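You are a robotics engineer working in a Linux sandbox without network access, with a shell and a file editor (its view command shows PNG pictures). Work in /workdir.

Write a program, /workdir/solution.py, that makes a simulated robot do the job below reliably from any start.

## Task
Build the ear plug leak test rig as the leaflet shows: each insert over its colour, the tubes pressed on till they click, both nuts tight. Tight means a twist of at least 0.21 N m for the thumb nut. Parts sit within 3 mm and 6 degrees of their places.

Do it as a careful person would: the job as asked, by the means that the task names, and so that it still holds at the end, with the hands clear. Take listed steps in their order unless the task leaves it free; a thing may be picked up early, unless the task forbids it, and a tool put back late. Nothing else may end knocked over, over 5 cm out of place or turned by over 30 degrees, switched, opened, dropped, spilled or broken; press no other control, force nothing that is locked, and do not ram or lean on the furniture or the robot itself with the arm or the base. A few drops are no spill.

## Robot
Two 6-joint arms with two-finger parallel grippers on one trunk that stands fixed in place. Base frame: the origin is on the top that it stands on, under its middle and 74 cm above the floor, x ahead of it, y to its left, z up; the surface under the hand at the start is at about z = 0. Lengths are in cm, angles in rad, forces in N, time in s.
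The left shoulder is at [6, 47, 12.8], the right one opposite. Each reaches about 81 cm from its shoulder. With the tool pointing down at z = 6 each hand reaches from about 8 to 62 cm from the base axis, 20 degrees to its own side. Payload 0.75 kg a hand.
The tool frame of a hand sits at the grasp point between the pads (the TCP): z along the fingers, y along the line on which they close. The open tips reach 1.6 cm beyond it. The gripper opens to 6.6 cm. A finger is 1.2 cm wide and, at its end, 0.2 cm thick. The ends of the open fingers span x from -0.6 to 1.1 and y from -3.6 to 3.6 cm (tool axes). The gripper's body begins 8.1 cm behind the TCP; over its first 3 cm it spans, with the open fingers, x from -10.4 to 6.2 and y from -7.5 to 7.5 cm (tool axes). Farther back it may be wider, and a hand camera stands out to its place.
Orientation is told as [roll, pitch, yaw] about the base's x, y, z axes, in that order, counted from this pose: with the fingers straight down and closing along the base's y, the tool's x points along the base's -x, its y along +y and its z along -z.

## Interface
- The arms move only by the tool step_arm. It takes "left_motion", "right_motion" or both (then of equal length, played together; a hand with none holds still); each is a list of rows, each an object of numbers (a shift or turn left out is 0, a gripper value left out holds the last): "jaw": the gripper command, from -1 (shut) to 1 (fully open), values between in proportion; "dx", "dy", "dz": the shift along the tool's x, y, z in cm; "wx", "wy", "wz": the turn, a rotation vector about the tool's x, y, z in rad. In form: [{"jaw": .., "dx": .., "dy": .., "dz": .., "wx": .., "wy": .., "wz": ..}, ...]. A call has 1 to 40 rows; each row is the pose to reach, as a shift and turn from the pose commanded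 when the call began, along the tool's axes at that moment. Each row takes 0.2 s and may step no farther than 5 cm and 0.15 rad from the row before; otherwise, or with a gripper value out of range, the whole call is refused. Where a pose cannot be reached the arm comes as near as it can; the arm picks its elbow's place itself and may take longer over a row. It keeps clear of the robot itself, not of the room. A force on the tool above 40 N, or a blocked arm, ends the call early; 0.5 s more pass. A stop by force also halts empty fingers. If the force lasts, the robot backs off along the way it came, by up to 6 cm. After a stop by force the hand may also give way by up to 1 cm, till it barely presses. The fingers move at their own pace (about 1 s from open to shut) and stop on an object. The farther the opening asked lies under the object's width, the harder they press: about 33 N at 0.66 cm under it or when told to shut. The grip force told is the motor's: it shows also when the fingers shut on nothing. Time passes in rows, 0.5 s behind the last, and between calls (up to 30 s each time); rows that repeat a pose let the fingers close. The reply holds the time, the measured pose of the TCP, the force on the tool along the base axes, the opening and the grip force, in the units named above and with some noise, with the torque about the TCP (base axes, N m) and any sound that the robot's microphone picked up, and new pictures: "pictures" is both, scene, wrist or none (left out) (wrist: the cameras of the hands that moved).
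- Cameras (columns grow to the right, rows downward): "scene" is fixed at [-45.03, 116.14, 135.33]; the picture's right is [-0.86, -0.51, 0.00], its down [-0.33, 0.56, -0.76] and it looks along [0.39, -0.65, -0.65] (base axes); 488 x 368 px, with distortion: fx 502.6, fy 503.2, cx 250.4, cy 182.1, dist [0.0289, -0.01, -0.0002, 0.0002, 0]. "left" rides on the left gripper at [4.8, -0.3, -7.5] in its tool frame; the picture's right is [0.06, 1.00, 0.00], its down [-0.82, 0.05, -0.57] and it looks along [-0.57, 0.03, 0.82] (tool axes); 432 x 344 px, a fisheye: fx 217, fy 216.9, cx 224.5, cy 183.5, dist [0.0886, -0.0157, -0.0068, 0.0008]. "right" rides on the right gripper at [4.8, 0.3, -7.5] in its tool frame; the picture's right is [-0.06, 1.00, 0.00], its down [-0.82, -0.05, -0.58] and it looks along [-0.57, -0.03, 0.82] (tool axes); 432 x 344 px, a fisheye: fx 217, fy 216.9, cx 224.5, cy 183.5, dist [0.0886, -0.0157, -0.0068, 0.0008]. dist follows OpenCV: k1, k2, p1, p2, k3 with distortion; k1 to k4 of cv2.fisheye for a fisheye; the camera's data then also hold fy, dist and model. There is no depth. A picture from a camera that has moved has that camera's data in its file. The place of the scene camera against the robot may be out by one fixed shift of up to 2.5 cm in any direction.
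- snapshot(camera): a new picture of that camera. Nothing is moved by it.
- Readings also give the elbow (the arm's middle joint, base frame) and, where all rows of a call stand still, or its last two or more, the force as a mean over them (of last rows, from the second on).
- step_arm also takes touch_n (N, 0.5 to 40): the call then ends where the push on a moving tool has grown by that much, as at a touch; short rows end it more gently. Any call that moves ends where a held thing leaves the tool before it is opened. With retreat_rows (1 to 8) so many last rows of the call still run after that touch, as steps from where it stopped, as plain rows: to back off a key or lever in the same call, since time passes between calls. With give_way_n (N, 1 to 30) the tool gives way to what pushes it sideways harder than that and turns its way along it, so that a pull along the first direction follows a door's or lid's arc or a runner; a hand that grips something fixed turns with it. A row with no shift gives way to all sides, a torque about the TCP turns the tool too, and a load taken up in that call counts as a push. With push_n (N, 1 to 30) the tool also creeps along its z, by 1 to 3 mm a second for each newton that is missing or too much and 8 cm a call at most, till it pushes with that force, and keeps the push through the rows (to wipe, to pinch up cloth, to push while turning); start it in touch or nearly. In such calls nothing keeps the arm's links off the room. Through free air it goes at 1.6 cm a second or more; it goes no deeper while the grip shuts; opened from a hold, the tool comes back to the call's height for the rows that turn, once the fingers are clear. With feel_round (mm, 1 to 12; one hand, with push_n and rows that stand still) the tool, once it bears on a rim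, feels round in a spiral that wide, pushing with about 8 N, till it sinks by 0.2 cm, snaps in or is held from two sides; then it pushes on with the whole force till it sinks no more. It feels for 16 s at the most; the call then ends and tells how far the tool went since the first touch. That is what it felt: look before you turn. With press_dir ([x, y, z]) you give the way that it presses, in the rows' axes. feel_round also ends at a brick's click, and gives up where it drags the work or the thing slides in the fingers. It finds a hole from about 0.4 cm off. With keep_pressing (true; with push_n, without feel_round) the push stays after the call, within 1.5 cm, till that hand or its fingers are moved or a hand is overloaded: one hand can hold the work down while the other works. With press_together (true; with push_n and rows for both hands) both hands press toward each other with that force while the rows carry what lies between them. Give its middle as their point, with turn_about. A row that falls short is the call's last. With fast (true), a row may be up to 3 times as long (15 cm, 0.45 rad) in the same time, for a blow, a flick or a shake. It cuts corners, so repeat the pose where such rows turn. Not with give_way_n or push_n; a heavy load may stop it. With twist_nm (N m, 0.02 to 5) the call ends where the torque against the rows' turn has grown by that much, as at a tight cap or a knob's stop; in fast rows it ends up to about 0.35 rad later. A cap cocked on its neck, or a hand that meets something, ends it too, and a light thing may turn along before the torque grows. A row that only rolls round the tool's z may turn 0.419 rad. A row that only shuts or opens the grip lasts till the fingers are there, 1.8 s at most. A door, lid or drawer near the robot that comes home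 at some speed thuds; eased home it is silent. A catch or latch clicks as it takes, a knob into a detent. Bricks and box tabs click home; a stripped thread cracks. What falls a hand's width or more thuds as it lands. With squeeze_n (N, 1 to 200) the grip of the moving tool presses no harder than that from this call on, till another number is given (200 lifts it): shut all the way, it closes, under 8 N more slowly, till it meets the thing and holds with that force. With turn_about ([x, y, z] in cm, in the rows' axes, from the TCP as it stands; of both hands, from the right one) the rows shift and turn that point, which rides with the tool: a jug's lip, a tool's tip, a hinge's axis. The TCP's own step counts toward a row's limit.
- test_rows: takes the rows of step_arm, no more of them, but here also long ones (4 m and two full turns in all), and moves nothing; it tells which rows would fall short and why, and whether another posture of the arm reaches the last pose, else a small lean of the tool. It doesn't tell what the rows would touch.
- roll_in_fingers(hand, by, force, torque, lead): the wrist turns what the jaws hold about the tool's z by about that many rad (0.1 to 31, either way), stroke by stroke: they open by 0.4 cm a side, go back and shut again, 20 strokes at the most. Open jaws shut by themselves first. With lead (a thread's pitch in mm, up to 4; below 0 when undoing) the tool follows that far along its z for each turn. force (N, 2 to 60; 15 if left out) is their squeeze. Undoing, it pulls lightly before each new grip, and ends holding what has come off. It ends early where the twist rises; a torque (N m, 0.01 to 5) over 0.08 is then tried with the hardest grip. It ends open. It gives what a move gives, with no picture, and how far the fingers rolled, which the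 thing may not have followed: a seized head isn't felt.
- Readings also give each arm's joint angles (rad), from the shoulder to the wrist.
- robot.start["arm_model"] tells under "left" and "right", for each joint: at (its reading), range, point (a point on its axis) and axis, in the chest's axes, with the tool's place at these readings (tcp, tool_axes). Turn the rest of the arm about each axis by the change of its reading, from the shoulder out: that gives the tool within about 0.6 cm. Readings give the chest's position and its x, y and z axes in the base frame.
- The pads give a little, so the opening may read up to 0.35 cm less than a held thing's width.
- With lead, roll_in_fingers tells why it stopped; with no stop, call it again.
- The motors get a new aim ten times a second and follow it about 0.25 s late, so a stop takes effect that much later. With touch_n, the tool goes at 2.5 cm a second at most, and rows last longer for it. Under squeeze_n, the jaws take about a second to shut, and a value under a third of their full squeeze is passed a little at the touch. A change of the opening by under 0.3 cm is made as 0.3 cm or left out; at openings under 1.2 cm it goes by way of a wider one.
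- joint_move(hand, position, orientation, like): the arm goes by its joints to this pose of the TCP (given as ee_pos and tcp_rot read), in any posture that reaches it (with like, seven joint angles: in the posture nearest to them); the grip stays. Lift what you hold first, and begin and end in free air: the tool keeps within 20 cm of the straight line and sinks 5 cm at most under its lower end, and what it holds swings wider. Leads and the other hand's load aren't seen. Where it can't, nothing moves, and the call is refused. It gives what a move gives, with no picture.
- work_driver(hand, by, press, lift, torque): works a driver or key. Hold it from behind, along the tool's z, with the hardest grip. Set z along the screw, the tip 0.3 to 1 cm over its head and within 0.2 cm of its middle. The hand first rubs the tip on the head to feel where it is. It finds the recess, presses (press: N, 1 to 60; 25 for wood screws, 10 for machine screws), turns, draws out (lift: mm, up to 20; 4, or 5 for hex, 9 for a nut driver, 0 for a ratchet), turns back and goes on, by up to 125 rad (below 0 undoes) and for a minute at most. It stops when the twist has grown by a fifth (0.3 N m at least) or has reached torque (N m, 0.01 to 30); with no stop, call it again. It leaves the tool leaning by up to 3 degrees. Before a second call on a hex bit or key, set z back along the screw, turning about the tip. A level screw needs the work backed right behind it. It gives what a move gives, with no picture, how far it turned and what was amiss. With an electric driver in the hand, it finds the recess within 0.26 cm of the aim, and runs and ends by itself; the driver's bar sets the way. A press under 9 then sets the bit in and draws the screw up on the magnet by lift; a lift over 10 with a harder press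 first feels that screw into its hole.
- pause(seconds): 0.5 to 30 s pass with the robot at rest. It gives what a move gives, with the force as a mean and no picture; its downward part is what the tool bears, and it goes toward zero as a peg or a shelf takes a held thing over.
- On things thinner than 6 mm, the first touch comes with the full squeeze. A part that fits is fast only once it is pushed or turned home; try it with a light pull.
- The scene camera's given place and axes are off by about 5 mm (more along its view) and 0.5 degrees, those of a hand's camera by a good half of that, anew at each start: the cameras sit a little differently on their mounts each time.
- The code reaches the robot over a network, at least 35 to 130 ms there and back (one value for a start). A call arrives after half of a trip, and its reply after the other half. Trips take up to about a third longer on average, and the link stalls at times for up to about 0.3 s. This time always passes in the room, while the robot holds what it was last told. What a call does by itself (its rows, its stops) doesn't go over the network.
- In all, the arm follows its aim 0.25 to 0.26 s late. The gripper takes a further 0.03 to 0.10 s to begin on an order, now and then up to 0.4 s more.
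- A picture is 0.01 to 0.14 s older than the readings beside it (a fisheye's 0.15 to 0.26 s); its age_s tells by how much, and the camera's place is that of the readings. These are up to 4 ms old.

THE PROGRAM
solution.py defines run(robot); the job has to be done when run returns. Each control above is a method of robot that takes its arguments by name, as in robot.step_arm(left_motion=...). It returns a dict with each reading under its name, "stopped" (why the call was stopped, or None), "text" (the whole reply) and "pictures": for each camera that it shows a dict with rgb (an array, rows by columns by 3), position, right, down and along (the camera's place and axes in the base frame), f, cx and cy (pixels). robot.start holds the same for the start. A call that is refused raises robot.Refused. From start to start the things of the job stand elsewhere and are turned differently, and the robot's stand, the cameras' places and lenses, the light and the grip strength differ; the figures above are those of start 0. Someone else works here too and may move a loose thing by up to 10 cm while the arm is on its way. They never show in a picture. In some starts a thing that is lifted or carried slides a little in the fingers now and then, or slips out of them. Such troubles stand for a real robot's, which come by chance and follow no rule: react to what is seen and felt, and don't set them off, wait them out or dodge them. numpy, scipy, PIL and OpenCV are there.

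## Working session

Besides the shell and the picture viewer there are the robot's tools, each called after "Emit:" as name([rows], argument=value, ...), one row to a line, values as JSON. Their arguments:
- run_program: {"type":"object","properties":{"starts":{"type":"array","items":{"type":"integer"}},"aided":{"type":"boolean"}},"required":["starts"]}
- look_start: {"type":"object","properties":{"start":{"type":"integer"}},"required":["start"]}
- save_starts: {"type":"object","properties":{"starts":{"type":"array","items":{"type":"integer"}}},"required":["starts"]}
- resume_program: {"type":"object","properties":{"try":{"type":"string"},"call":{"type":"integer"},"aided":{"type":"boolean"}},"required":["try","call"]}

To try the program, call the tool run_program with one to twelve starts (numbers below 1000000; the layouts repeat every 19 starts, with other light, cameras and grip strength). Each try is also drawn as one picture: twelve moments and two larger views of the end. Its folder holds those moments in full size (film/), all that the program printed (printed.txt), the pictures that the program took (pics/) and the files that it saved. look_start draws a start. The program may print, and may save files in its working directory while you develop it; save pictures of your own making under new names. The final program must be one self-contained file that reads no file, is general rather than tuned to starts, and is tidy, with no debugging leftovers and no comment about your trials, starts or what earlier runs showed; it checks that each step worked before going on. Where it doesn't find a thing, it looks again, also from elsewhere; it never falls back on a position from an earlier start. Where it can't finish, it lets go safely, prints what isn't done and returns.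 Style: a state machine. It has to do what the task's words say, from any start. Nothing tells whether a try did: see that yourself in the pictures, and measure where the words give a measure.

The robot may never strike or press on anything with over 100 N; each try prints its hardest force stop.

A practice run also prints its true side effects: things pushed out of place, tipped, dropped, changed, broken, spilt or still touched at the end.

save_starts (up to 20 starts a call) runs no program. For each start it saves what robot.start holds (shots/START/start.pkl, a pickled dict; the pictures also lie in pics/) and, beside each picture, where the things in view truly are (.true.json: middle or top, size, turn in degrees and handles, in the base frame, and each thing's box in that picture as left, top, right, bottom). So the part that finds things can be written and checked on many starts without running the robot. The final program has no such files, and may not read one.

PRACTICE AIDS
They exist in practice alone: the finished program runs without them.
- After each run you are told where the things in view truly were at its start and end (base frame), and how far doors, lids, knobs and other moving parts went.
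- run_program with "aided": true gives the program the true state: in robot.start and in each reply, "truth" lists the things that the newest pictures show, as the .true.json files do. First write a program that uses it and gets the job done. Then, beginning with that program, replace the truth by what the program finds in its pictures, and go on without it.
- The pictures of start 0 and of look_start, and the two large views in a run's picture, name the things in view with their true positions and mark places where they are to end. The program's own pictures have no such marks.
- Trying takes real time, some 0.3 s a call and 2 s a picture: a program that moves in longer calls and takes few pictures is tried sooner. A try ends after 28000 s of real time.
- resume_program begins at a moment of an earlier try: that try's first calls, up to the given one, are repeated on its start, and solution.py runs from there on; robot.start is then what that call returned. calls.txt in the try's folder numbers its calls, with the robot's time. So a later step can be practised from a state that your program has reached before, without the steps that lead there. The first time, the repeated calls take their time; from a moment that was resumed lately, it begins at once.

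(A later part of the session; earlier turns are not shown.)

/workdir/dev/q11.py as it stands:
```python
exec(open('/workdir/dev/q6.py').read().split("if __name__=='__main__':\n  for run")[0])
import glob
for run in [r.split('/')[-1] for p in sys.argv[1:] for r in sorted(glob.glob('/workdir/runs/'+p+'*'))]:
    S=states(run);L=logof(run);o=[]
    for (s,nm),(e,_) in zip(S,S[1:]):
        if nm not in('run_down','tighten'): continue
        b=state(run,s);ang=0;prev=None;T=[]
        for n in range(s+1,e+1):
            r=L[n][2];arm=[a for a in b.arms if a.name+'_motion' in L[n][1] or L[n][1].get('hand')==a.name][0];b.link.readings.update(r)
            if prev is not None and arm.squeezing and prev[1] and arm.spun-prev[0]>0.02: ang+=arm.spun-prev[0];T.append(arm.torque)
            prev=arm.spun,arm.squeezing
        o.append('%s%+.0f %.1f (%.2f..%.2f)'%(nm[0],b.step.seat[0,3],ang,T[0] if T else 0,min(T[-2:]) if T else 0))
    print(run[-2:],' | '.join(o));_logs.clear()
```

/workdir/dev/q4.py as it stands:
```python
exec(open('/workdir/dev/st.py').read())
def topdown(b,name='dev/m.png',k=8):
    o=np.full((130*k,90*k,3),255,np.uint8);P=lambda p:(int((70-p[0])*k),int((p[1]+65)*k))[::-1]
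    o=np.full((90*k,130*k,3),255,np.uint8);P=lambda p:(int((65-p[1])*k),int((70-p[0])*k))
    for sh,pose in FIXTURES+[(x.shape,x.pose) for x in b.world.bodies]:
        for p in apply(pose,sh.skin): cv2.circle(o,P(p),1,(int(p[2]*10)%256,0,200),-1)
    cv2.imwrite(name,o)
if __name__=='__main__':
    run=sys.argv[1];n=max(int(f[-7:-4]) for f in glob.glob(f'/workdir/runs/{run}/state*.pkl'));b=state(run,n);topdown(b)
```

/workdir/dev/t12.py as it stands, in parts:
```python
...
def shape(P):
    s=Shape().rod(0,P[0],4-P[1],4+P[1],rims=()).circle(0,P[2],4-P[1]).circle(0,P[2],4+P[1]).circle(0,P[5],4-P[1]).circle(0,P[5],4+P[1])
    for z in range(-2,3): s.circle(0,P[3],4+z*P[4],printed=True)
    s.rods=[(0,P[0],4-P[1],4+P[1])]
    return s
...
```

Emit:
run_program(starts=[96,97,98,99,100,101,102,103,104,105,106,107])

```text
start 96: the program ran to its end; ended at 1919 s after 908 calls; force stops 0; side effects: none; picture: runs/071_start96/film.png
truly, at the start (base frame, cm): leak rig base middle [36.8, -4.9, 9.5], turned -91.0 degrees; drip tray middle [18.8, -11.3, 1.3], turned -71.0 degrees; deck plate middle [40.7, 20.8, 0.5], turned 86.0 degrees; canal insert middle [18.7, 4.0, 2.2], turned 42.0 degrees; canal insert middle [45.1, -39.1, 2.2], turned 29.0 degrees; canal insert middle [27.9, 12.5, 2.2], turned 75.0 degrees; clamp bar middle [23.8, -28.0, 0.6], turned -22.0 degrees; water tube middle [21.2, -42.0, 1.5], turned 3.0 degrees; water tube middle [43.9, -23.6, 1.5], turned -32.0 degrees; water tube middle [33.4, -45.3, 1.5], turned -111.0 degrees; thumb nut middle [45.8, -8.2, 0.8], turned -51.0 degrees; thumb nut middle [18.8, 19.7, 0.8], turned 36.0 degrees; leak rig leaflet middle [60.4, -9.0, 13.3], turned -90.0 degrees
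truly, at the end (base frame, cm): leak rig base middle [36.5, -3.7, 9.5], turned -93.0 degrees; drip tray middle [36.4, -3.8, 2.9], turned -93.0 degrees; deck plate middle [36.5, -3.6, 6.1], turned 87.0 degrees; canal insert middle [36.7, 1.6, 7.8], turned 44.0 degrees; canal insert middle [36.4, -3.6, 7.8], turned 98.0 degrees; canal insert middle [36.2, -8.8, 7.8], turned 17.0 degrees; clamp bar middle [36.5, -3.6, 16.4], turned -93.0 degrees; water tube middle [36.4, -3.6, 11.8], turned -61.0 degrees; water tube middle [36.2, -8.8, 11.8], turned -174.0 degrees; water tube middle [36.7, 1.6, 11.8], turned 27.0 degrees; thumb nut middle [36.0, -13.5, 17.7], turned 90.0 degrees; thumb nut middle [37.0, 6.1, 17.7], turned -23.0 degrees; teal swim shirt middle [33.3, 57.0, 3.0], its own corners (two of the hem, then the upper outer ends) [[25.6, 59.1, 0.2], [32.2, 54.1, 0.5], [32.1, 48.4, 0.1], [27.8, 65.9, 0.1]], the middle of its top edge [43.2, 54.5, 0.9], 18% lying open
left 0 real 2504 s
#77 approach deck: the part is not where it was
#537 seat nut: the part is blocked

start 97: the program ran to its end; ended at 1866 s after 860 calls; force stops 0; side effects: none; picture: runs/071_start97/film.png
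truly, at the start (base frame, cm): leak rig base middle [28.0, -4.0, 9.5], turned -90.0 degrees; drip tray middle [13.9, 4.0, 1.3], turned 46.0 degrees; deck plate middle [30.2, 20.3, 0.5], turned -19.0 degrees; canal insert middle [11.5, -15.1, 2.2], turned 68.0 degrees; canal insert middle [27.1, -37.4, 2.2], turned -77.0 degrees; canal insert middle [13.9, 24.3, 2.2], turned 111.0 degrees; clamp bar middle [28.3, -26.3, 0.6], turned -8.0 degrees; water tube middle [5.2, -25.0, 1.5], turned 164.0 degrees; water tube middle [37.6, -2.0, 1.5], turned -56.0 degrees; water tube middle [37.3, -16.2, 1.5], turned 136.0 degrees; thumb nut middle [2.5, 13.9, 0.8], turned 80.0 degrees; thumb nut middle [37.5, 10.0, 0.8], turned -15.0 degrees; teal swim shirt middle [28.3, 62.0, 3.0], its own corners (two of the hem, then the upper outer ends) [[20.6, 64.1, 0.2], [27.2, 59.1, 0.5], [27.1, 53.4, 0.1], [22.8, 70.9, 0.1]], the middle of its top edge [38.2, 59.5, 0.9], 18% lying open
truly, at the end (base frame, cm): leak rig base middle [27.8, -4.0, 9.5], turned -91.0 degrees; drip tray middle [27.8, -4.2, 2.9], turned 89.0 degrees; deck plate middle [27.8, -4.0, 6.1], turned -91.0 degrees; canal insert middle [27.8, 1.2, 7.8], turned -69.0 degrees; canal insert middle [27.8, -4.0, 7.8], turned -41.0 degrees; canal insert middle [27.7, -9.3, 7.8], turned -169.0 degrees; clamp bar middle [27.9, -4.1, 16.4], turned 90.0 degrees; water tube middle [27.8, 1.2, 11.8], turned -150.0 degrees; water tube middle [27.7, -9.3, 11.8], turned 16.0 degrees; water tube middle [27.8, -4.0, 11.8], turned -122.0 degrees; thumb nut middle [27.9, 5.8, 17.7], turned -44.0 degrees; thumb nut middle [27.7, -13.8, 17.7], turned -87.0 degrees; teal swim shirt middle [28.3, 62.0, 3.0], its own corners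 (two of the hem, then the upper outer ends) [[20.6, 64.1, 0.2], [27.2, 59.1, 0.5], [27.1, 53.4, 0.1], [22.8, 70.9, 0.1]], the middle of its top edge [38.2, 59.5, 0.9], 18% lying open
left 0 real 2539 s

start 98: the program ran to its end; ended at 1761 s after 829 calls; force stops 0; side effects: none; picture: runs/071_start98/film.png
truly, at the start (base frame, cm): leak rig base middle [26.7, -7.0, 9.5], turned -85.0 degrees; drip tray middle [21.4, 19.7, 1.3], turned 89.0 degrees; deck plate middle [37.9, 25.2, 0.5], turned -97.0 degrees; canal insert middle [39.2, -9.7, 2.2], turned 59.0 degrees; canal insert middle [13.0, -17.5, 2.2], turned -137.0 degrees; canal insert middle [39.4, -1.2, 2.2], turned 101.0 degrees; clamp bar middle [33.0, -28.5, 0.6], turned 0.0 degrees; water tube middle [33.1, -38.4, 1.5], turned -114.0 degrees; water tube middle [13.1, -4.1, 1.5], turned -76.0 degrees; water tube middle [42.1, -21.4, 1.5], turned -137.0 degrees; thumb nut middle [29.1, 20.8, 0.8], turned 135.0 degrees; thumb nut middle [13.1, 26.5, 0.8], turned -179.0 degrees; teal swim shirt middle [28.3, 62.0, 3.0], its own corners (two of the hem, then the upper outer ends) [[20.6, 64.1, 0.2], [27.2, 59.1, 0.5], [27.1, 53.4, 0.1], [22.8, 70.9, 0.1]], the middle of its top edge [38.1, 59.5, 0.9], 18% lying open; leak rig leaflet middle [55.4, -4.0, 13.3], turned -90.0 degrees
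truly, at the end (base frame, cm): leak rig base middle [26.7, -6.9, 9.5], turned -87.0 degrees; drip tray middle [26.8, -7.0, 2.9], turned 93.0 degrees; deck plate middle [26.7, -6.8, 6.1], turned -87.0 degrees; canal insert middle [26.4, -1.6, 7.8], turned -65.0 degrees; canal insert middle [26.7, -6.9, 7.8], turned -147.0 degrees; canal insert middle [27.1, -12.0, 7.8], turned 72.0 degrees; clamp bar middle [26.8, -6.8, 16.4], turned 93.0 degrees; water tube middle [26.4, -1.6, 11.8], turned 33.0 degrees; water tube middle [27.1, -12.0, 11.8], turned 18.0 degrees; water tube middle [26.7, -6.9, 11.8], turned -122.0 degrees; thumb nut middle [26.2, 2.9, 17.7], turned -15.0 degrees; thumb nut middle [27.2, -16.7, 17.7], turned 69.0 degrees; teal swim shirt middle [28.3, 62.0, 3.0], its own corners (two of the hem, then the upper outer ends) [[20.6, 64.1, 0.2], [27.2, 59.1, 0.5], [27.1, 53.4, 0.1], [22.8, 70.9, 0.1]], the middle of its top edge [38.1, 59.5, 0.9], 18% lying open
left 0 real 2372 s

start 99: the program ran to its end; ended at 2350 s after 1242 calls; force stops 0; side effects: none; picture: runs/071_start99/film.png
truly, at the start (base frame, cm): leak rig base middle [28.0, -2.6, 9.5], turned -88.0 degrees; drip tray middle [13.5, -0.4, 1.3], turned -120.0 degrees; deck plate middle [27.0, 19.7, 0.5], turned -10.0 degrees; canal insert middle [14.4, -32.0, 2.2], turned 171.0 degrees; canal insert middle [18.8, -19.4, 2.2], turned -172.0 degrees; canal insert middle [40.0, -3.5, 2.2], turned 101.0 degrees; clamp bar middle [21.3, -37.1, 0.6], turned -88.0 degrees; water tube middle [4.4, -16.7, 1.5], turned -126.0 degrees; water tube middle [39.6, 8.0, 1.5], turned -19.0 degrees; water tube middle [33.3, -32.6, 1.5], turned 33.0 degrees; thumb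 nut middle [14.3, 30.6, 0.8], turned 44.0 degrees; thumb nut middle [10.1, 13.7, 0.8], turned 104.0 degrees; teal swim shirt middle [28.3, 62.0, 3.0], its own corners (two of the hem, then the upper outer ends) [[20.6, 64.1, 0.2], [27.2, 59.1, 0.5], [27.1, 53.4, 0.1], [22.8, 70.9, 0.1]], the middle of its top edge [38.1, 59.5, 0.9], 18% lying open
truly, at the end (base frame, cm): leak rig base middle [27.5, -2.6, 9.5], turned -90.0 degrees; drip tray middle [27.4, -2.5, 2.9], turned -90.0 degrees; deck plate middle [27.4, -2.5, 6.1], turned -90.0 degrees; canal insert middle [27.4, 2.6, 7.8], turned 78.0 degrees; canal insert middle [27.4, -2.5, 7.8], turned 174.0 degrees; canal insert middle [27.5, -7.7, 7.8], turned 14.0 degrees; clamp bar middle [27.5, -2.5, 16.4], turned 90.0 degrees; water tube middle [27.4, -2.5, 11.8], turned 60.0 degrees; water tube middle [27.5, -7.7, 11.8], turned 14.0 degrees; water tube middle [27.4, 2.6, 11.8], turned -155.0 degrees; thumb nut middle [27.5, -12.4, 17.7], turned 39.0 degrees; thumb nut middle [27.5, 7.2, 17.7], turned -8.0 degrees; teal swim shirt middle [28.3, 62.0, 3.0], its own corners (two of the hem, then the upper outer ends) [[20.6, 64.1, 0.2], [27.2, 59.1, 0.5], [27.1, 53.4, 0.1], [22.8, 70.9, 0.1]], the middle of its top edge [38.1, 59.5, 0.9], 18% lying open
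left 0 real 3168 s
#83 grasp deck: the fingers did not close on the part
#703 seat nut: the part is blocked

start 100: the program ran to its end; ended at 1904 s after 874 calls; force stops 0; side effects: none; picture: runs/071_start100/film.png
truly, at the start (base frame, cm): leak rig base middle [27.7, -1.4, 9.5], turned 89.0 degrees; drip tray middle [18.3, -0.3, 1.3], turned -89.0 degrees; deck plate middle [15.1, 32.0, 0.5], turned -167.0 degrees; canal insert middle [26.6, -40.6, 2.2], turned 175.0 degrees; canal insert middle [21.7, -28.0, 2.2], turned 11.0 degrees; canal insert middle [40.1, 20.7, 2.2], turned -159.0 degrees; clamp bar middle [10.6, -18.7, 0.6], turned -170.0 degrees; water tube middle [35.4, -37.1, 1.5], turned -20.0 degrees; water tube middle [38.1, 0.2, 1.5], turned -72.0 degrees; water tube middle [38.8, -10.1, 1.5], turned -62.0 degrees; thumb nut middle [7.8, -6.0, 0.8], turned 151.0 degrees; thumb nut middle [22.9, 18.0, 0.8], turned 97.0 degrees; teal swim shirt middle [28.3, 62.0, 3.0], its own corners (two of the hem, then the upper outer ends) [[20.6, 64.1, 0.2], [27.2, 59.1, 0.5], [27.1, 53.4, 0.1], [22.8, 70.9, 0.1]], the middle of its top edge [38.2, 59.5, 0.9], 18% lying open
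truly, at the end (base frame, cm): leak rig base middle [27.9, -1.4, 9.5], turned 88.0 degrees; drip tray middle [28.0, -1.5, 2.9], turned -92.0 degrees; deck plate middle [27.9, -1.4, 6.1], turned 87.0 degrees; canal insert middle [27.7, -6.5, 7.8], turned -150.0 degrees; canal insert middle [28.0, -1.3, 7.8], turned -41.0 degrees; canal insert middle [28.1, 3.8, 7.8], turned -158.0 degrees; clamp bar middle [28.0, -1.3, 16.4], turned -92.0 degrees; water tube middle [27.7, -6.5, 11.8], turned -137.0 degrees; water tube middle [28.0, -1.3, 11.8], turned -63.0 degrees; water tube middle [28.1, 3.8, 11.8], turned -17.0 degrees; thumb nut middle [27.5, -11.2, 17.7], turned -169.0 degrees; thumb nut middle [28.3, 8.4, 17.7], turned -47.0 degrees; teal swim shirt middle [28.3, 62.0, 3.0], its own corners (two of the hem, then the upper outer ends) [[20.6, 64.1, 0.2], [27.2, 59.1, 0.5], [27.1, 53.4, 0.1], [22.8, 70.9, 0.1]], the middle of its top edge [38.2, 59.5, 0.9], 18% lying open
left 0 real 2602 s

start 101: the program ran to its end; ended at 940 s after 341 calls; force stops 0; side effects: none; picture: runs/071_start101/film.png
truly, at the start (base frame, cm): leak rig base middle [33.4, -13.7, 9.5], turned 150.0 degrees; drip tray middle [11.1, -10.5, 1.3], turned -99.0 degrees; deck plate middle [33.8, 29.4, 0.5], turned 5.0 degrees; canal insert middle [34.0, 8.9, 2.2], turned -141.0 degrees; canal insert middle [19.3, -30.7, 2.2], turned -144.0 degrees; canal insert middle [34.0, 17.0, 2.2], turned 138.0 degrees; clamp bar middle [36.2, -41.0, 0.6], turned -87.0 degrees; water tube middle [28.0, -31.8, 1.5], turned -38.0 degrees; water tube middle [44.2, -9.3, 1.5], turned 145.0 degrees; water tube middle [45.1, 6.5, 1.5], turned -96.0 degrees; thumb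 nut middle [42.2, 16.7, 0.8], turned -38.0 degrees; thumb nut middle [21.9, 13.9, 0.8], turned -58.0 degrees; leak rig leaflet middle [60.4, -9.0, 13.3], turned -90.0 degrees
truly, at the end (base frame, cm): leak rig base middle [33.4, -13.7, 9.5], turned 150.0 degrees; drip tray middle [33.5, -13.6, 2.9], turned 150.0 degrees; deck plate middle [33.4, -13.7, 6.1], turned 150.0 degrees; canal insert middle [37.8, -16.2, 7.8], turned 117.0 degrees; canal insert middle [33.3, -13.7, 7.8], turned 5.0 degrees; canal insert middle [28.9, -11.1, 7.8], turned -148.0 degrees; clamp bar middle [36.2, -41.0, 0.6], turned -87.0 degrees; water tube middle [37.8, -16.2, 11.8], turned 15.0 degrees; water tube middle [44.2, -9.3, 1.5], turned 145.0 degrees; water tube middle [45.1, 6.5, 1.5], turned -96.0 degrees; thumb nut middle [42.2, 16.7, 0.8], turned -38.0 degrees; thumb nut middle [21.9, 13.9, 0.8], turned -58.0 degrees; teal swim shirt middle [33.3, 57.0, 3.0], its own corners (two of the hem, then the upper outer ends) [[25.6, 59.1, 0.2], [32.2, 54.1, 0.5], [32.1, 48.4, 0.1], [27.8, 65.9, 0.1]], the middle of its top edge [43.2, 54.5, 0.9], 18% lying open
left 9 real 1088 s
#211 grasp insert: the fingers did not close on the part
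#320 dislodge tube: the part lies out of reach

start 102: the program ran to its end; ended at 1755 s after 814 calls; force stops 0; side effects: none; picture: runs/071_start102/film.png
truly, at the start (base frame, cm): leak rig base middle [28.0, -4.0, 9.5], turned -90.0 degrees; drip tray middle [17.9, -11.7, 1.3], turned -88.0 degrees; deck plate middle [30.4, 34.3, 0.5], turned -21.0 degrees; canal insert middle [33.4, -20.3, 2.2], turned 55.0 degrees; canal insert middle [38.4, -6.2, 2.2], turned 108.0 degrees; canal insert middle [16.6, 9.1, 2.2], turned -113.0 degrees; clamp bar middle [28.8, -36.4, 0.6], turned -66.0 degrees; water tube middle [7.7, -17.5, 1.5], turned -54.0 degrees; water tube middle [10.3, -30.9, 1.5], turned -164.0 degrees; water tube middle [37.6, 3.9, 1.5], turned 150.0 degrees; thumb nut middle [9.0, 0.5, 0.8], turned 174.0 degrees; thumb nut middle [31.7, 22.4, 0.8], turned -148.0 degrees; leak rig leaflet middle [54.1, -5.1, 13.3], turned -95.0 degrees
truly, at the end (base frame, cm): leak rig base middle [27.9, -3.8, 9.5], turned -89.0 degrees; drip tray middle [28.0, -3.9, 2.9], turned -89.0 degrees; deck plate middle [27.9, -3.9, 6.1], turned -89.0 degrees; canal insert middle [27.8, 1.3, 7.8], turned 65.0 degrees; canal insert middle [27.9, -3.8, 7.8], turned 125.0 degrees; canal insert middle [28.1, -9.1, 7.8], turned -132.0 degrees; clamp bar middle [28.0, -3.8, 16.4], turned -89.0 degrees; water tube middle [27.8, 1.3, 11.8], turned 35.0 degrees; water tube middle [27.9, -3.8, 11.8], turned -121.0 degrees; water tube middle [28.1, -9.1, 11.8], turned 16.0 degrees; thumb nut middle [28.2, -13.6, 17.7], turned 155.0 degrees; thumb nut middle [27.7, 6.0, 17.7], turned 125.0 degrees; teal swim shirt middle [28.3, 62.0, 3.0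], its own corners (two of the hem, then the upper outer ends) [[20.6, 64.1, 0.2], [27.2, 59.1, 0.5], [27.1, 53.4, 0.1], [22.8, 70.9, 0.1]], the middle of its top edge [38.1, 59.5, 0.9], 18% lying open
left 0 real 2424 s

start 103: the program ran to its end; ended at 1898 s after 949 calls; force stops 0; side effects: none; picture: runs/071_start103/film.png
truly, at the start (base frame, cm): leak rig base middle [31.9, -7.9, 9.5], turned -88.0 degrees; drip tray middle [22.5, -9.0, 1.3], turned -90.0 degrees; deck plate middle [26.2, 11.2, 0.5], turned 8.0 degrees; canal insert middle [42.8, -17.2, 2.2], turned -153.0 degrees; canal insert middle [38.9, -26.4, 2.2], turned -15.0 degrees; canal insert middle [27.9, 24.5, 2.2], turned 68.0 degrees; clamp bar middle [34.4, -38.4, 0.6], turned -9.0 degrees; water tube middle [27.4, -27.4, 1.5], turned -51.0 degrees; water tube middle [11.4, -29.5, 1.5], turned 131.0 degrees; water tube middle [15.1, -22.4, 1.5], turned -80.0 degrees; thumb nut middle [13.4, -14.4, 0.8], turned -53.0 degrees; thumb nut middle [9.6, 6.2, 0.8], turned 91.0 degrees; teal swim shirt middle [33.3, 57.0, 3.0], its own corners (two of the hem, then the upper outer ends) [[25.6, 59.1, 0.2], [32.2, 54.1, 0.5], [32.1, 48.4, 0.1], [27.8, 65.9, 0.1]], the middle of its top edge [43.1, 54.5, 0.9], 18% lying open
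truly, at the end (base frame, cm): leak rig base middle [32.0, -6.2, 9.5], turned -89.0 degrees; drip tray middle [32.0, -6.2, 2.9], turned -89.0 degrees; deck plate middle [32.0, -6.3, 6.1], turned 91.0 degrees; canal insert middle [31.9, -1.1, 7.8], turned 18.0 degrees; canal insert middle [32.0, -6.3, 7.8], turned 40.0 degrees; canal insert middle [32.1, -11.5, 7.8], turned 58.0 degrees; clamp bar middle [32.0, -6.2, 16.4], turned 91.0 degrees; water tube middle [32.1, -11.5, 11.8], turned 17.0 degrees; water tube middle [32.0, -6.3, 11.8], turned -115.0 degrees; water tube middle [31.9, -1.1, 11.8], turned 46.0 degrees; thumb nut middle [32.2, -16.0, 17.7], turned -106.0 degrees; thumb nut middle [31.8, 3.6, 17.7], turned -43.0 degrees; teal swim shirt middle [33.3, 57.0, 3.0], its own corners (two of the hem, then the upper outer ends) [[25.6, 59.1, 0.2], [32.2, 54.1, 0.5], [32.1, 48.4, 0.1], [27.8, 65.9, 0.1]], the middle of its top edge [43.1, 54.5, 0.9], 18% lying open
left 0 real 2593 s

start 104: the program ran to its end; ended at 1904 s after 884 calls; force stops 1, the hardest at 40 N; side effects: none; picture: runs/071_start104/film.png
truly, at the start (base frame, cm): leak rig base middle [27.1, -4.5, 9.5], turned -89.0 degrees; drip tray middle [16.4, -13.2, 1.3], turned -100.0 degrees; deck plate middle [33.6, 29.0, 0.5], turned -83.0 degrees; canal insert middle [29.8, -35.3, 2.2], turned 169.0 degrees; canal insert middle [-0.9, -15.7, 2.2], turned 7.0 degrees; canal insert middle [25.8, 14.0, 2.2], turned -164.0 degrees; clamp bar middle [44.9, -35.1, 0.6], turned 104.0 degrees; water tube middle [38.9, 5.8, 1.5], turned -18.0 degrees; water tube middle [12.8, -27.3, 1.5], turned -86.0 degrees; water tube middle [31.8, -27.3, 1.5], turned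 148.0 degrees; thumb nut middle [-1.7, 7.8, 0.8], turned -173.0 degrees; thumb nut middle [12.5, 12.6, 0.8], turned -175.0 degrees; teal swim shirt middle [28.3, 62.0, 3.0], its own corners (two of the hem, then the upper outer ends) [[20.6, 64.1, 0.2], [27.2, 59.1, 0.5], [27.1, 53.4, 0.1], [22.8, 70.9, 0.1]], the middle of its top edge [38.1, 59.5, 0.9], 18% lying open
truly, at the end (base frame, cm): leak rig base middle [27.3, -4.4, 9.5], turned -90.0 degrees; drip tray middle [27.3, -4.3, 2.9], turned -90.0 degrees; deck plate middle [27.3, -4.4, 6.1], turned -90.0 degrees; canal insert middle [27.2, 0.8, 7.8], turned 40.0 degrees; canal insert middle [27.2, -4.4, 7.8], turned 6.0 degrees; canal insert middle [27.3, -9.6, 7.8], turned 122.0 degrees; clamp bar middle [27.3, -4.4, 16.4], turned -90.0 degrees; water tube middle [27.3, -9.6, 11.8], turned 11.0 degrees; water tube middle [27.2, 0.8, 11.8], turned 26.0 degrees; water tube middle [27.2, -4.3, 11.8], turned 58.0 degrees; thumb nut middle [27.4, -14.2, 17.7], turned 140.0 degrees; thumb nut middle [27.3, 5.4, 17.7], turned 53.0 degrees; teal swim shirt middle [28.3, 62.0, 3.0], its own corners (two of the hem, then the upper outer ends) [[20.6, 64.1, 0.2], [27.2, 59.1, 0.5], [27.1, 53.4, 0.1], [22.8, 70.9, 0.1]], the middle of its top edge [38.1, 59.5, 0.9], 18% lying open
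left 0 real 2573 s
#83 grasp deck: the arm has stopped (stopped in row 5 (left hand): the force on the to
#90 approach deck: the part is not where it was

start 105: the program ran to its end; ended at 1779 s after 835 calls; force stops 0; side effects: none; picture: runs/071_start105/film.png
truly, at the start (base frame, cm): leak rig base middle [28.8, 0.0, 9.5], turned -92.0 degrees; drip tray middle [13.6, -12.1, 1.3], turned 61.0 degrees; deck plate middle [31.0, 19.8, 0.5], turned -7.0 degrees; canal insert middle [20.7, -23.8, 2.2], turned 100.0 degrees; canal insert middle [20.2, -29.7, 2.2], turned -89.0 degrees; canal insert middle [9.5, 1.7, 2.2], turned -158.0 degrees; clamp bar middle [37.6, -29.2, 0.6], turned 1.0 degrees; water tube middle [17.7, 2.9, 1.5], turned 107.0 degrees; water tube middle [11.3, -26.9, 1.5], turned -68.0 degrees; water tube middle [41.1, -1.6, 1.5], turned -14.0 degrees; thumb nut middle [16.2, 9.2, 0.8], turned -164.0 degrees; thumb nut middle [33.8, 30.0, 0.8], turned -112.0 degrees; leak rig leaflet middle [55.4, -4.0, 13.3], turned -90.0 degrees
truly, at the end (base frame, cm): leak rig base middle [28.6, 0.0, 9.5], turned -93.0 degrees; drip tray middle [28.4, 0.0, 2.9], turned 87.0 degrees; deck plate middle [28.6, 0.0, 6.1], turned -93.0 degrees; canal insert middle [28.8, 5.2, 7.8], turned 71.0 degrees; canal insert middle [28.6, 0.0, 7.8], turned 175.0 degrees; canal insert middle [28.3, -5.2, 7.8], turned -137.0 degrees; clamp bar middle [28.6, 0.0, 16.4], turned 87.0 degrees; water tube middle [28.3, -5.2, 11.8], turned -168.0 degrees; water tube middle [28.8, 5.2, 11.8], turned 24.0 degrees; water tube middle [28.6, 0.0, 11.8], turned -126.0 degrees; thumb nut middle [29.1, 9.8, 17.7], turned 137.0 degrees; thumb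 nut middle [28.0, -9.8, 17.7], turned 158.0 degrees; teal swim shirt middle [28.3, 62.0, 3.0], its own corners (two of the hem, then the upper outer ends) [[20.6, 64.1, 0.2], [27.2, 59.1, 0.5], [27.1, 53.4, 0.1], [22.8, 70.9, 0.1]], the middle of its top edge [38.2, 59.5, 0.9], 18% lying open
left 0 real 2451 s

start 106: the program ran to its end; ended at 1759 s after 795 calls; force stops 0; side effects: none; picture: runs/071_start106/film.png
truly, at the start (base frame, cm): leak rig base middle [27.5, -0.9, 9.5], turned -86.0 degrees; drip tray middle [17.5, -4.0, 1.3], turned -90.0 degrees; deck plate middle [23.8, 20.7, 0.5], turned 160.0 degrees; canal insert middle [25.2, -18.2, 2.2], turned -79.0 degrees; canal insert middle [35.9, -23.7, 2.2], turned -121.0 degrees; canal insert middle [41.4, 30.0, 2.2], turned -80.0 degrees; clamp bar middle [28.1, -40.0, 0.6], turned -20.0 degrees; water tube middle [9.0, -23.4, 1.5], turned -176.0 degrees; water tube middle [7.1, -10.4, 1.5], turned -50.0 degrees; water tube middle [37.9, 0.6, 1.5], turned 176.0 degrees; thumb nut middle [19.2, 33.7, 0.8], turned 57.0 degrees; thumb nut middle [10.2, -2.8, 0.8], turned 1.0 degrees; leak rig leaflet middle [53.8, -11.1, 13.3], turned -95.0 degrees
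truly, at the end (base frame, cm): leak rig base middle [27.4, -0.6, 9.5], turned -87.0 degrees; drip tray middle [27.4, -0.5, 2.9], turned -86.0 degrees; deck plate middle [27.3, -0.5, 6.1], turned 93.0 degrees; canal insert middle [27.0, 4.7, 7.8], turned -6.0 degrees; canal insert middle [27.3, -0.5, 7.8], turned -66.0 degrees; canal insert middle [27.6, -5.7, 7.8], turned -164.0 degrees; clamp bar middle [27.5, -0.5, 16.4], turned 93.0 degrees; water tube middle [27.3, -0.5, 11.8], turned -116.0 degrees; water tube middle [27.0, 4.7, 11.8], turned 33.0 degrees; water tube middle [27.6, -5.7, 11.8], turned -12.0 degrees; thumb nut middle [28.0, -10.4, 17.7], turned -147.0 degrees; thumb nut middle [26.8, 9.2, 17.7], turned -99.0 degrees; teal swim shirt middle [28.3, 62.0, 3.0], its own corners (two of the hem, then the upper outer ends) [[20.6, 64.1, 0.2], [27.2, 59.1, 0.5], [27.1, 53.4, 0.1], [22.8, 70.9, 0.1]], the middle of its top edge [38.2, 59.5, 0.9], 18% lying open; leak rig leaflet middle [53.8, -11.1, 13.3], turned -95.0 degrees
left 0 real 2391 s

start 107: the program ran to its end; ended at 1851 s after 858 calls; force stops 0; side effects: none; picture: runs/071_start107/film.png
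truly, at the start (base frame, cm): leak rig base middle [28.4, 3.1, 9.5], turned -85.0 degrees; drip tray middle [15.1, -6.9, 1.3], turned -105.0 degrees; deck plate middle [40.1, 1.7, 0.5], turned 84.0 degrees; canal insert middle [19.9, -22.3, 2.2], turned 29.0 degrees; canal insert middle [12.5, -31.6, 2.2], turned 145.0 degrees; canal insert middle [17.7, 14.8, 2.2], turned -137.0 degrees; clamp bar middle [33.0, -28.5, 0.6], turned 0.0 degrees; water tube middle [26.3, -37.8, 1.5], turned -47.0 degrees; water tube middle [40.1, -36.9, 1.5], turned 2.0 degrees; water tube middle [35.9, -19.8, 1.5], turned -136.0 degrees; thumb nut middle [20.9, 30.9, 0.8], turned -6.0 degrees; thumb nut middle [8.3, 6.9, 0.8], turned -58.0 degrees; teal swim shirt middle [28.3, 62.0, 3.0], its own corners (two of the hem, then the upper outer ends) [[20.6, 64.1, 0.2], [27.2, 59.1, 0.5], [27.1, 53.4, 0.1], [22.8, 70.9, 0.1]], the middle of its top edge [38.2, 59.5, 0.9], 18% lying open; leak rig leaflet middle [55.4, -4.0, 13.3], turned -90.0 degrees
truly, at the end (base frame, cm): leak rig base middle [28.8, 3.4, 9.5], turned -85.0 degrees; drip tray middle [28.8, 3.4, 2.9], turned -86.0 degrees; deck plate middle [28.7, 3.4, 6.1], turned 95.0 degrees; canal insert middle [28.3, 8.6, 7.8], turned 7.0 degrees; canal insert middle [28.7, 3.4, 7.8], turned -62.0 degrees; canal insert middle [29.2, -1.7, 7.8], turned -23.0 degrees; clamp bar middle [28.8, 3.5, 16.4], turned 95.0 degrees; water tube middle [28.3, 8.6, 11.8], turned 40.0 degrees; water tube middle [28.7, 3.5, 11.8], turned 124.0 degrees; water tube middle [29.2, -1.7, 11.8], turned 25.0 degrees; thumb nut middle [28.0, 13.2, 17.7], turned -114.0 degrees; thumb nut middle [29.6, -6.3, 17.7], turned 91.0 degrees; teal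 swim shirt middle [28.3, 62.0, 3.0], its own corners (two of the hem, then the upper outer ends) [[20.6, 64.1, 0.2], [27.2, 59.1, 0.5], [27.1, 53.4, 0.1], [22.8, 70.9, 0.1]], the middle of its top edge [38.2, 59.5, 0.9], 18% lying open
left 0 real 2392 s
#427 grasp nut: the arm has stopped (stopped in row 12 (left hand): the held thing lef
```

```bash
cd /workdir; grep -v -E "^   #" runs/071_start101/log.txt | grep -E -A1 "look_ahead|choose|SETBACK|unfound" | grep -v "^--" | cut -c1-130 | head -50; python dev/q11.py 071; grep -l crack runs/071*/log.txt; ls -d runs/*start{6,25,44,63,82} 2>/dev/null
```

```text
   unfound []
#39 t119/214 plan fit the tray at x = 0.0
#39 t119/214 choose fit the tray at x = 0.0
    right [ 11.63 -10.18   1.3 ] cost 0.6 1.7 tilt -14 h 5.5 10.6 
#69 t215/303 look_ahead fit the deck at x = 0.0
#69 t215/317 choose fit the deck at x = 0.0
    left [34.6  29.31  0.5 ] cost 0.6 0.6 tilt -0 h 5.5 5.5 [14. -6.]
#96 t290/386 look_ahead fit the deck at x = 0.0
#96 t290/390 choose fit the deck at x = 0.0
    right [14.02 -5.97  0.5 ] cost 0.7 1.8 tilt -14 h 5.5 15.9 
#143 t418/521 choose fit the blue insert at x = -5.2
    right [34.62  8.83  2.33] cost 0.9 3.0 tilt -25 h 5.5 3.5 
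#171 t488/594 choose fit the orange insert at x = 0.0
    right [ 19.64 -30.7    2.33] cost 1.0 2.7 tilt -12 h 5.5 5.0 
#201 t567/671 choose fit the green insert at x = 5.2
    right [34.77 16.87  2.33] cost 1.2 3.7 tilt -40 h 5.5 3.5 
SETBACK Setback (fit the green insert at x = 5.2): the fingers did not close on the part
#211 t596/695 recover fit the green insert at x = 5.2
#227 t649/755 choose fit the green insert at x = 5.2
    right [29.5  15.47  2.33] cost 1.2 3.1 tilt -25 h 5.5 3.5 
#259 t740/836 look_ahead fit the tube at x = -5.2
#259 t740/838 choose fit the tube at x = -5.2
    right [ 28.27 -31.84   1.55] cost 1.6 1.3 tilt 58 h 5.5 3.4 
#320 t863/991 look_ahead fit the tube at x = 0.0
#320 t863/992 choose fit the tube at x = 0.0
#320 t863/994 dislodge fit the tube at x = 0.0
SETBACK Setback (fit the tube at x = 0.0): the part lies out of reach
#320 t863/995 recover fit the tube at x = 0.0
#322 t872/1002 look_ahead fit the tube at x = 0.0
#322 t872/1002 choose fit the tube at x = 0.0
#322 t872/1005 dislodge fit the tube at x = 0.0
SETBACK Setback (fit the tube at x = 0.0): the part lies out of reach
#322 t872/1006 recover fit the tube at x = 0.0
#324 t880/1012 choose fit the tube at x = 0.0
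#324 t880/1014 dislodge fit the tube at x = 0.0
SETBACK Setback (fit the tube at x = 0.0): the part lies out of reach
#324 t880/1015 recover fit the tube at x = 0.0
#326 t886/1020 choose fit the tube at x = 0.0
#326 t886/1022 dislodge fit the tube at x = 0.0
SETBACK Setback (fit the tube at x = 0.0): the part lies out of reach
#326 t886/1023 recover fit the tube at x = 0.0
#328 t893/1028 choose fit the tube at x = 0.0
#328 t893/1029 dislodge fit the tube at x = 0.0
SETBACK Setback (fit the tube at x = 0.0): the part lies out of reach
#328 t893/1030 recover fit the tube at x = 0.0
#330 t899/1035 choose fit the tube at x = 0.0
#330 t899/1041 dislodge fit the tube at x = 0.0
SETBACK Setback (fit the tube at x = 0.0): the part lies out of reach
#330 t899/1043 recover fit the tube at x = 0.0
#332 t906/1048 choose fit the tube at x = 0.0
00 r-10 34.9 (0.02..0.04) | r+10 34.9 (0.09..0.06) | t+10 4.0 (0.06..0.11) | t-10 4.2 (0.06..0.40) | t+10 1.1 (0.30..0.46)
01 
02 r-10 34.9 (0.06..0.04) | r+10 34.9 (0.03..0.03) | t+10 4.1 (0.03..0.13) | t-10 4.0 (0.07..0.40) | t+10 0.2 (-0.04..0.45)
03 r-10 34.9 (0.06..0.03) | r+10 34.9 (0.07..0.02) | t+10 2.9 (0.05..0.12) | t-10 4.2 (0.04..0.43) | t+10 0.3 (0.06..0.45)
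04 r-10 34.9 (0.07..0.05) | r+10 34.9 (-0.00..0.03) | t+10 3.5 (0.01..0.11) | t-10 5.0 (0.04..0.41) | t+10 0.4 (0.32..0.42)
05 r-10 34.9 (0.08..0.04) | r+10 34.9 (0.06..0.01) | t+10 4.0 (0.06..0.11) | t-10 3.8 (0.04..0.40) | t+10 0.2 (0.10..0.43)
06 r-10 34.9 (0.06..0.02) | r+10 34.9 (0.04..0.01) | t+10 3.5 (0.02..0.13) | t-10 4.0 (0.07..0.37) | t+10 0.5 (0.36..0.42)
07 r-10 34.9 (0.03..0.03) | r+10 34.9 (0.03..0.01) | t+10 4.1 (0.07..0.12) | t-10 4.2 (0.05..0.41) | t+10 0.1 (0.35..0.42)
96 r-10 34.9 (0.06..0.03) | r+10 34.9 (0.04..0.01) | t+10 3.7 (0.05..0.12) | t-10 3.9 (0.03..0.39) | t+10 0.6 (0.46..0.43)
97 r-10 34.9 (0.05..0.01) | r+10 34.9 (0.05..0.01) | t+10 4.3 (0.04..0.12) | t-10 4.7 (0.07..0.40) | t+10 0.1 (0.48..0.46)
98 r-10 34.9 (0.03..0.04) | r+10 34.9 (0.07..0.01) | t+10 3.6 (0.04..0.13) | t-10 4.9 (0.04..0.41) | t+10 0.5 (0.36..0.42)
99 r-10 34.9 (0.02..0.01) | r+10 34.9 (0.05..0.05) | t+10 3.6 (0.06..0.11) | t-10 5.4 (0.09..0.40) | t+10 0.4 (0.30..0.42)
runs/007_start25
runs/046_start44
runs/050_start63
runs/051_start63
runs/052_start63
runs/059_start82
```

```bash
cd /workdir && python dev/q4.py 071_start101 && python - <<'E'
import cv2
a=cv2.imread('dev/m.png')[:520,250:900];b=cv2.imread(sorted(__import__('glob').glob('runs/071_start101/film/*'))[-1]);print(b.shape)
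b=cv2.resize(b,(int(b.shape[1]*520/b.shape[0]),520));cv2.imwrite('dev/m.png',cv2.hconcat([a,b]))
E
```

```text
(400, 640, 3)
```

View /workdir/dev/m.png

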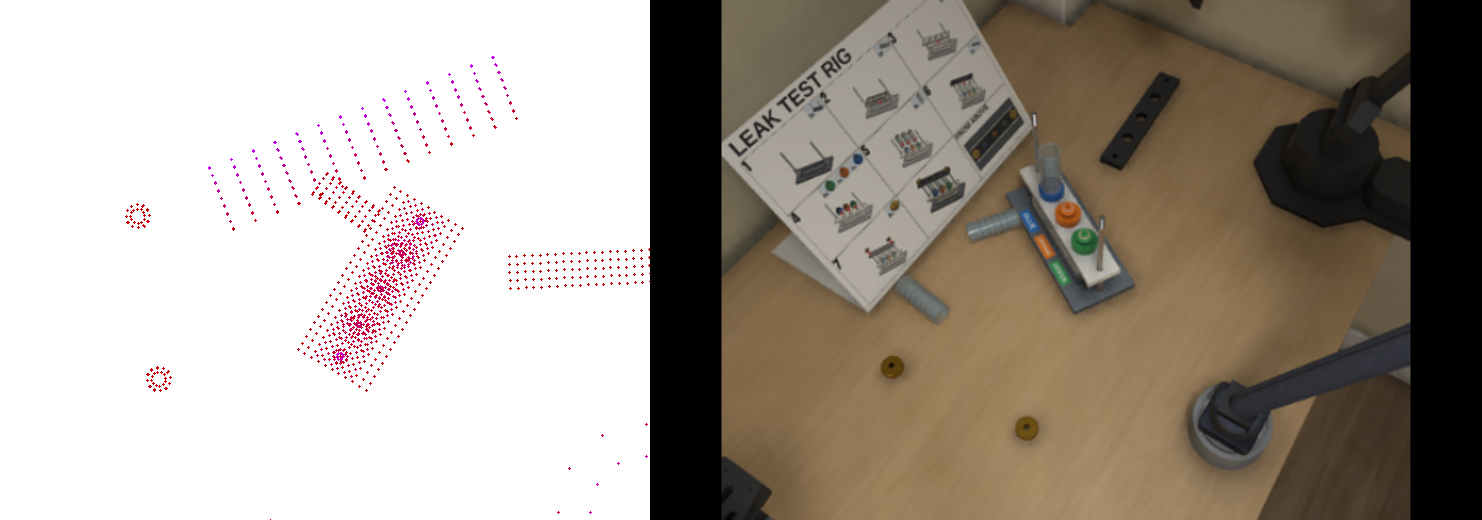

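```bash
cd /workdir; ls runs | tail -20; wc -l src/*.py; cat dev/q14.py; cat dev/q7.py
```

```text
063_start84
064_start84
065_start84
066_start84
067_start76
068_start77
069_start81
070_start83
071_start100
071_start101
071_start102
071_start103
071_start104
071_start105
071_start106
071_start107
071_start96
071_start97
071_start98
071_start99
    97 src/10_geometry.py
   172 src/20_shapes.py
    88 src/30_kinematics.py
   237 src/40_vision.py
   335 src/50_world.py
   212 src/60_motion.py
   291 src/70_planning.py
   714 src/80_builder.py
  2146 total
exec(open('/workdir/dev/q7.py').read())
for run,n in (('059_start76',144),('059_start77',222),('059_start81',528)):
    b=state(run,n)
    for p in b.world.loose(b.step.kind,b.step.tone):
        t=time.time()
        try:
            a,top,st,way=b.space_without(p).shove(b.arms,p,Space(b.world.bodies));print(run,p.centre.round(1),a.name,apply(st,FINGERTIP).round(1),st[:3,2].round(2),way.round(1),'%.1fs'%(time.time()-t))
        except Setback as e: print(run,e,time.time()-t)
run='059_start83';b=state(run,532);V=[viewof(b,run,n) for n in (535,538,541)];t=time.time()
print([(x.kind,x.centre,x.pose[:3,2]) for x in b.world.detect(V,[('bar','grey')],fallen=True)],time.time()-t)
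exec(open('/workdir/dev/q6.py').read().split("if __name__=='__main__':\n  for run")[0])
def at(run,n):
    s=max(x for x,_ in states(run) if x<n);b=state(run,s);v=viewof(b,run,n);b.link.readings.update(logof(run)[n][2]);b.view=v;b.arm=v.arm
    if b.grip is not None: b.measure_grip(v)
    return b,v
def desc(f): return 'n%d m%.2f w%.2f c%.2f'%(f.count,f.matched,f.weakest,f.coloured)
```

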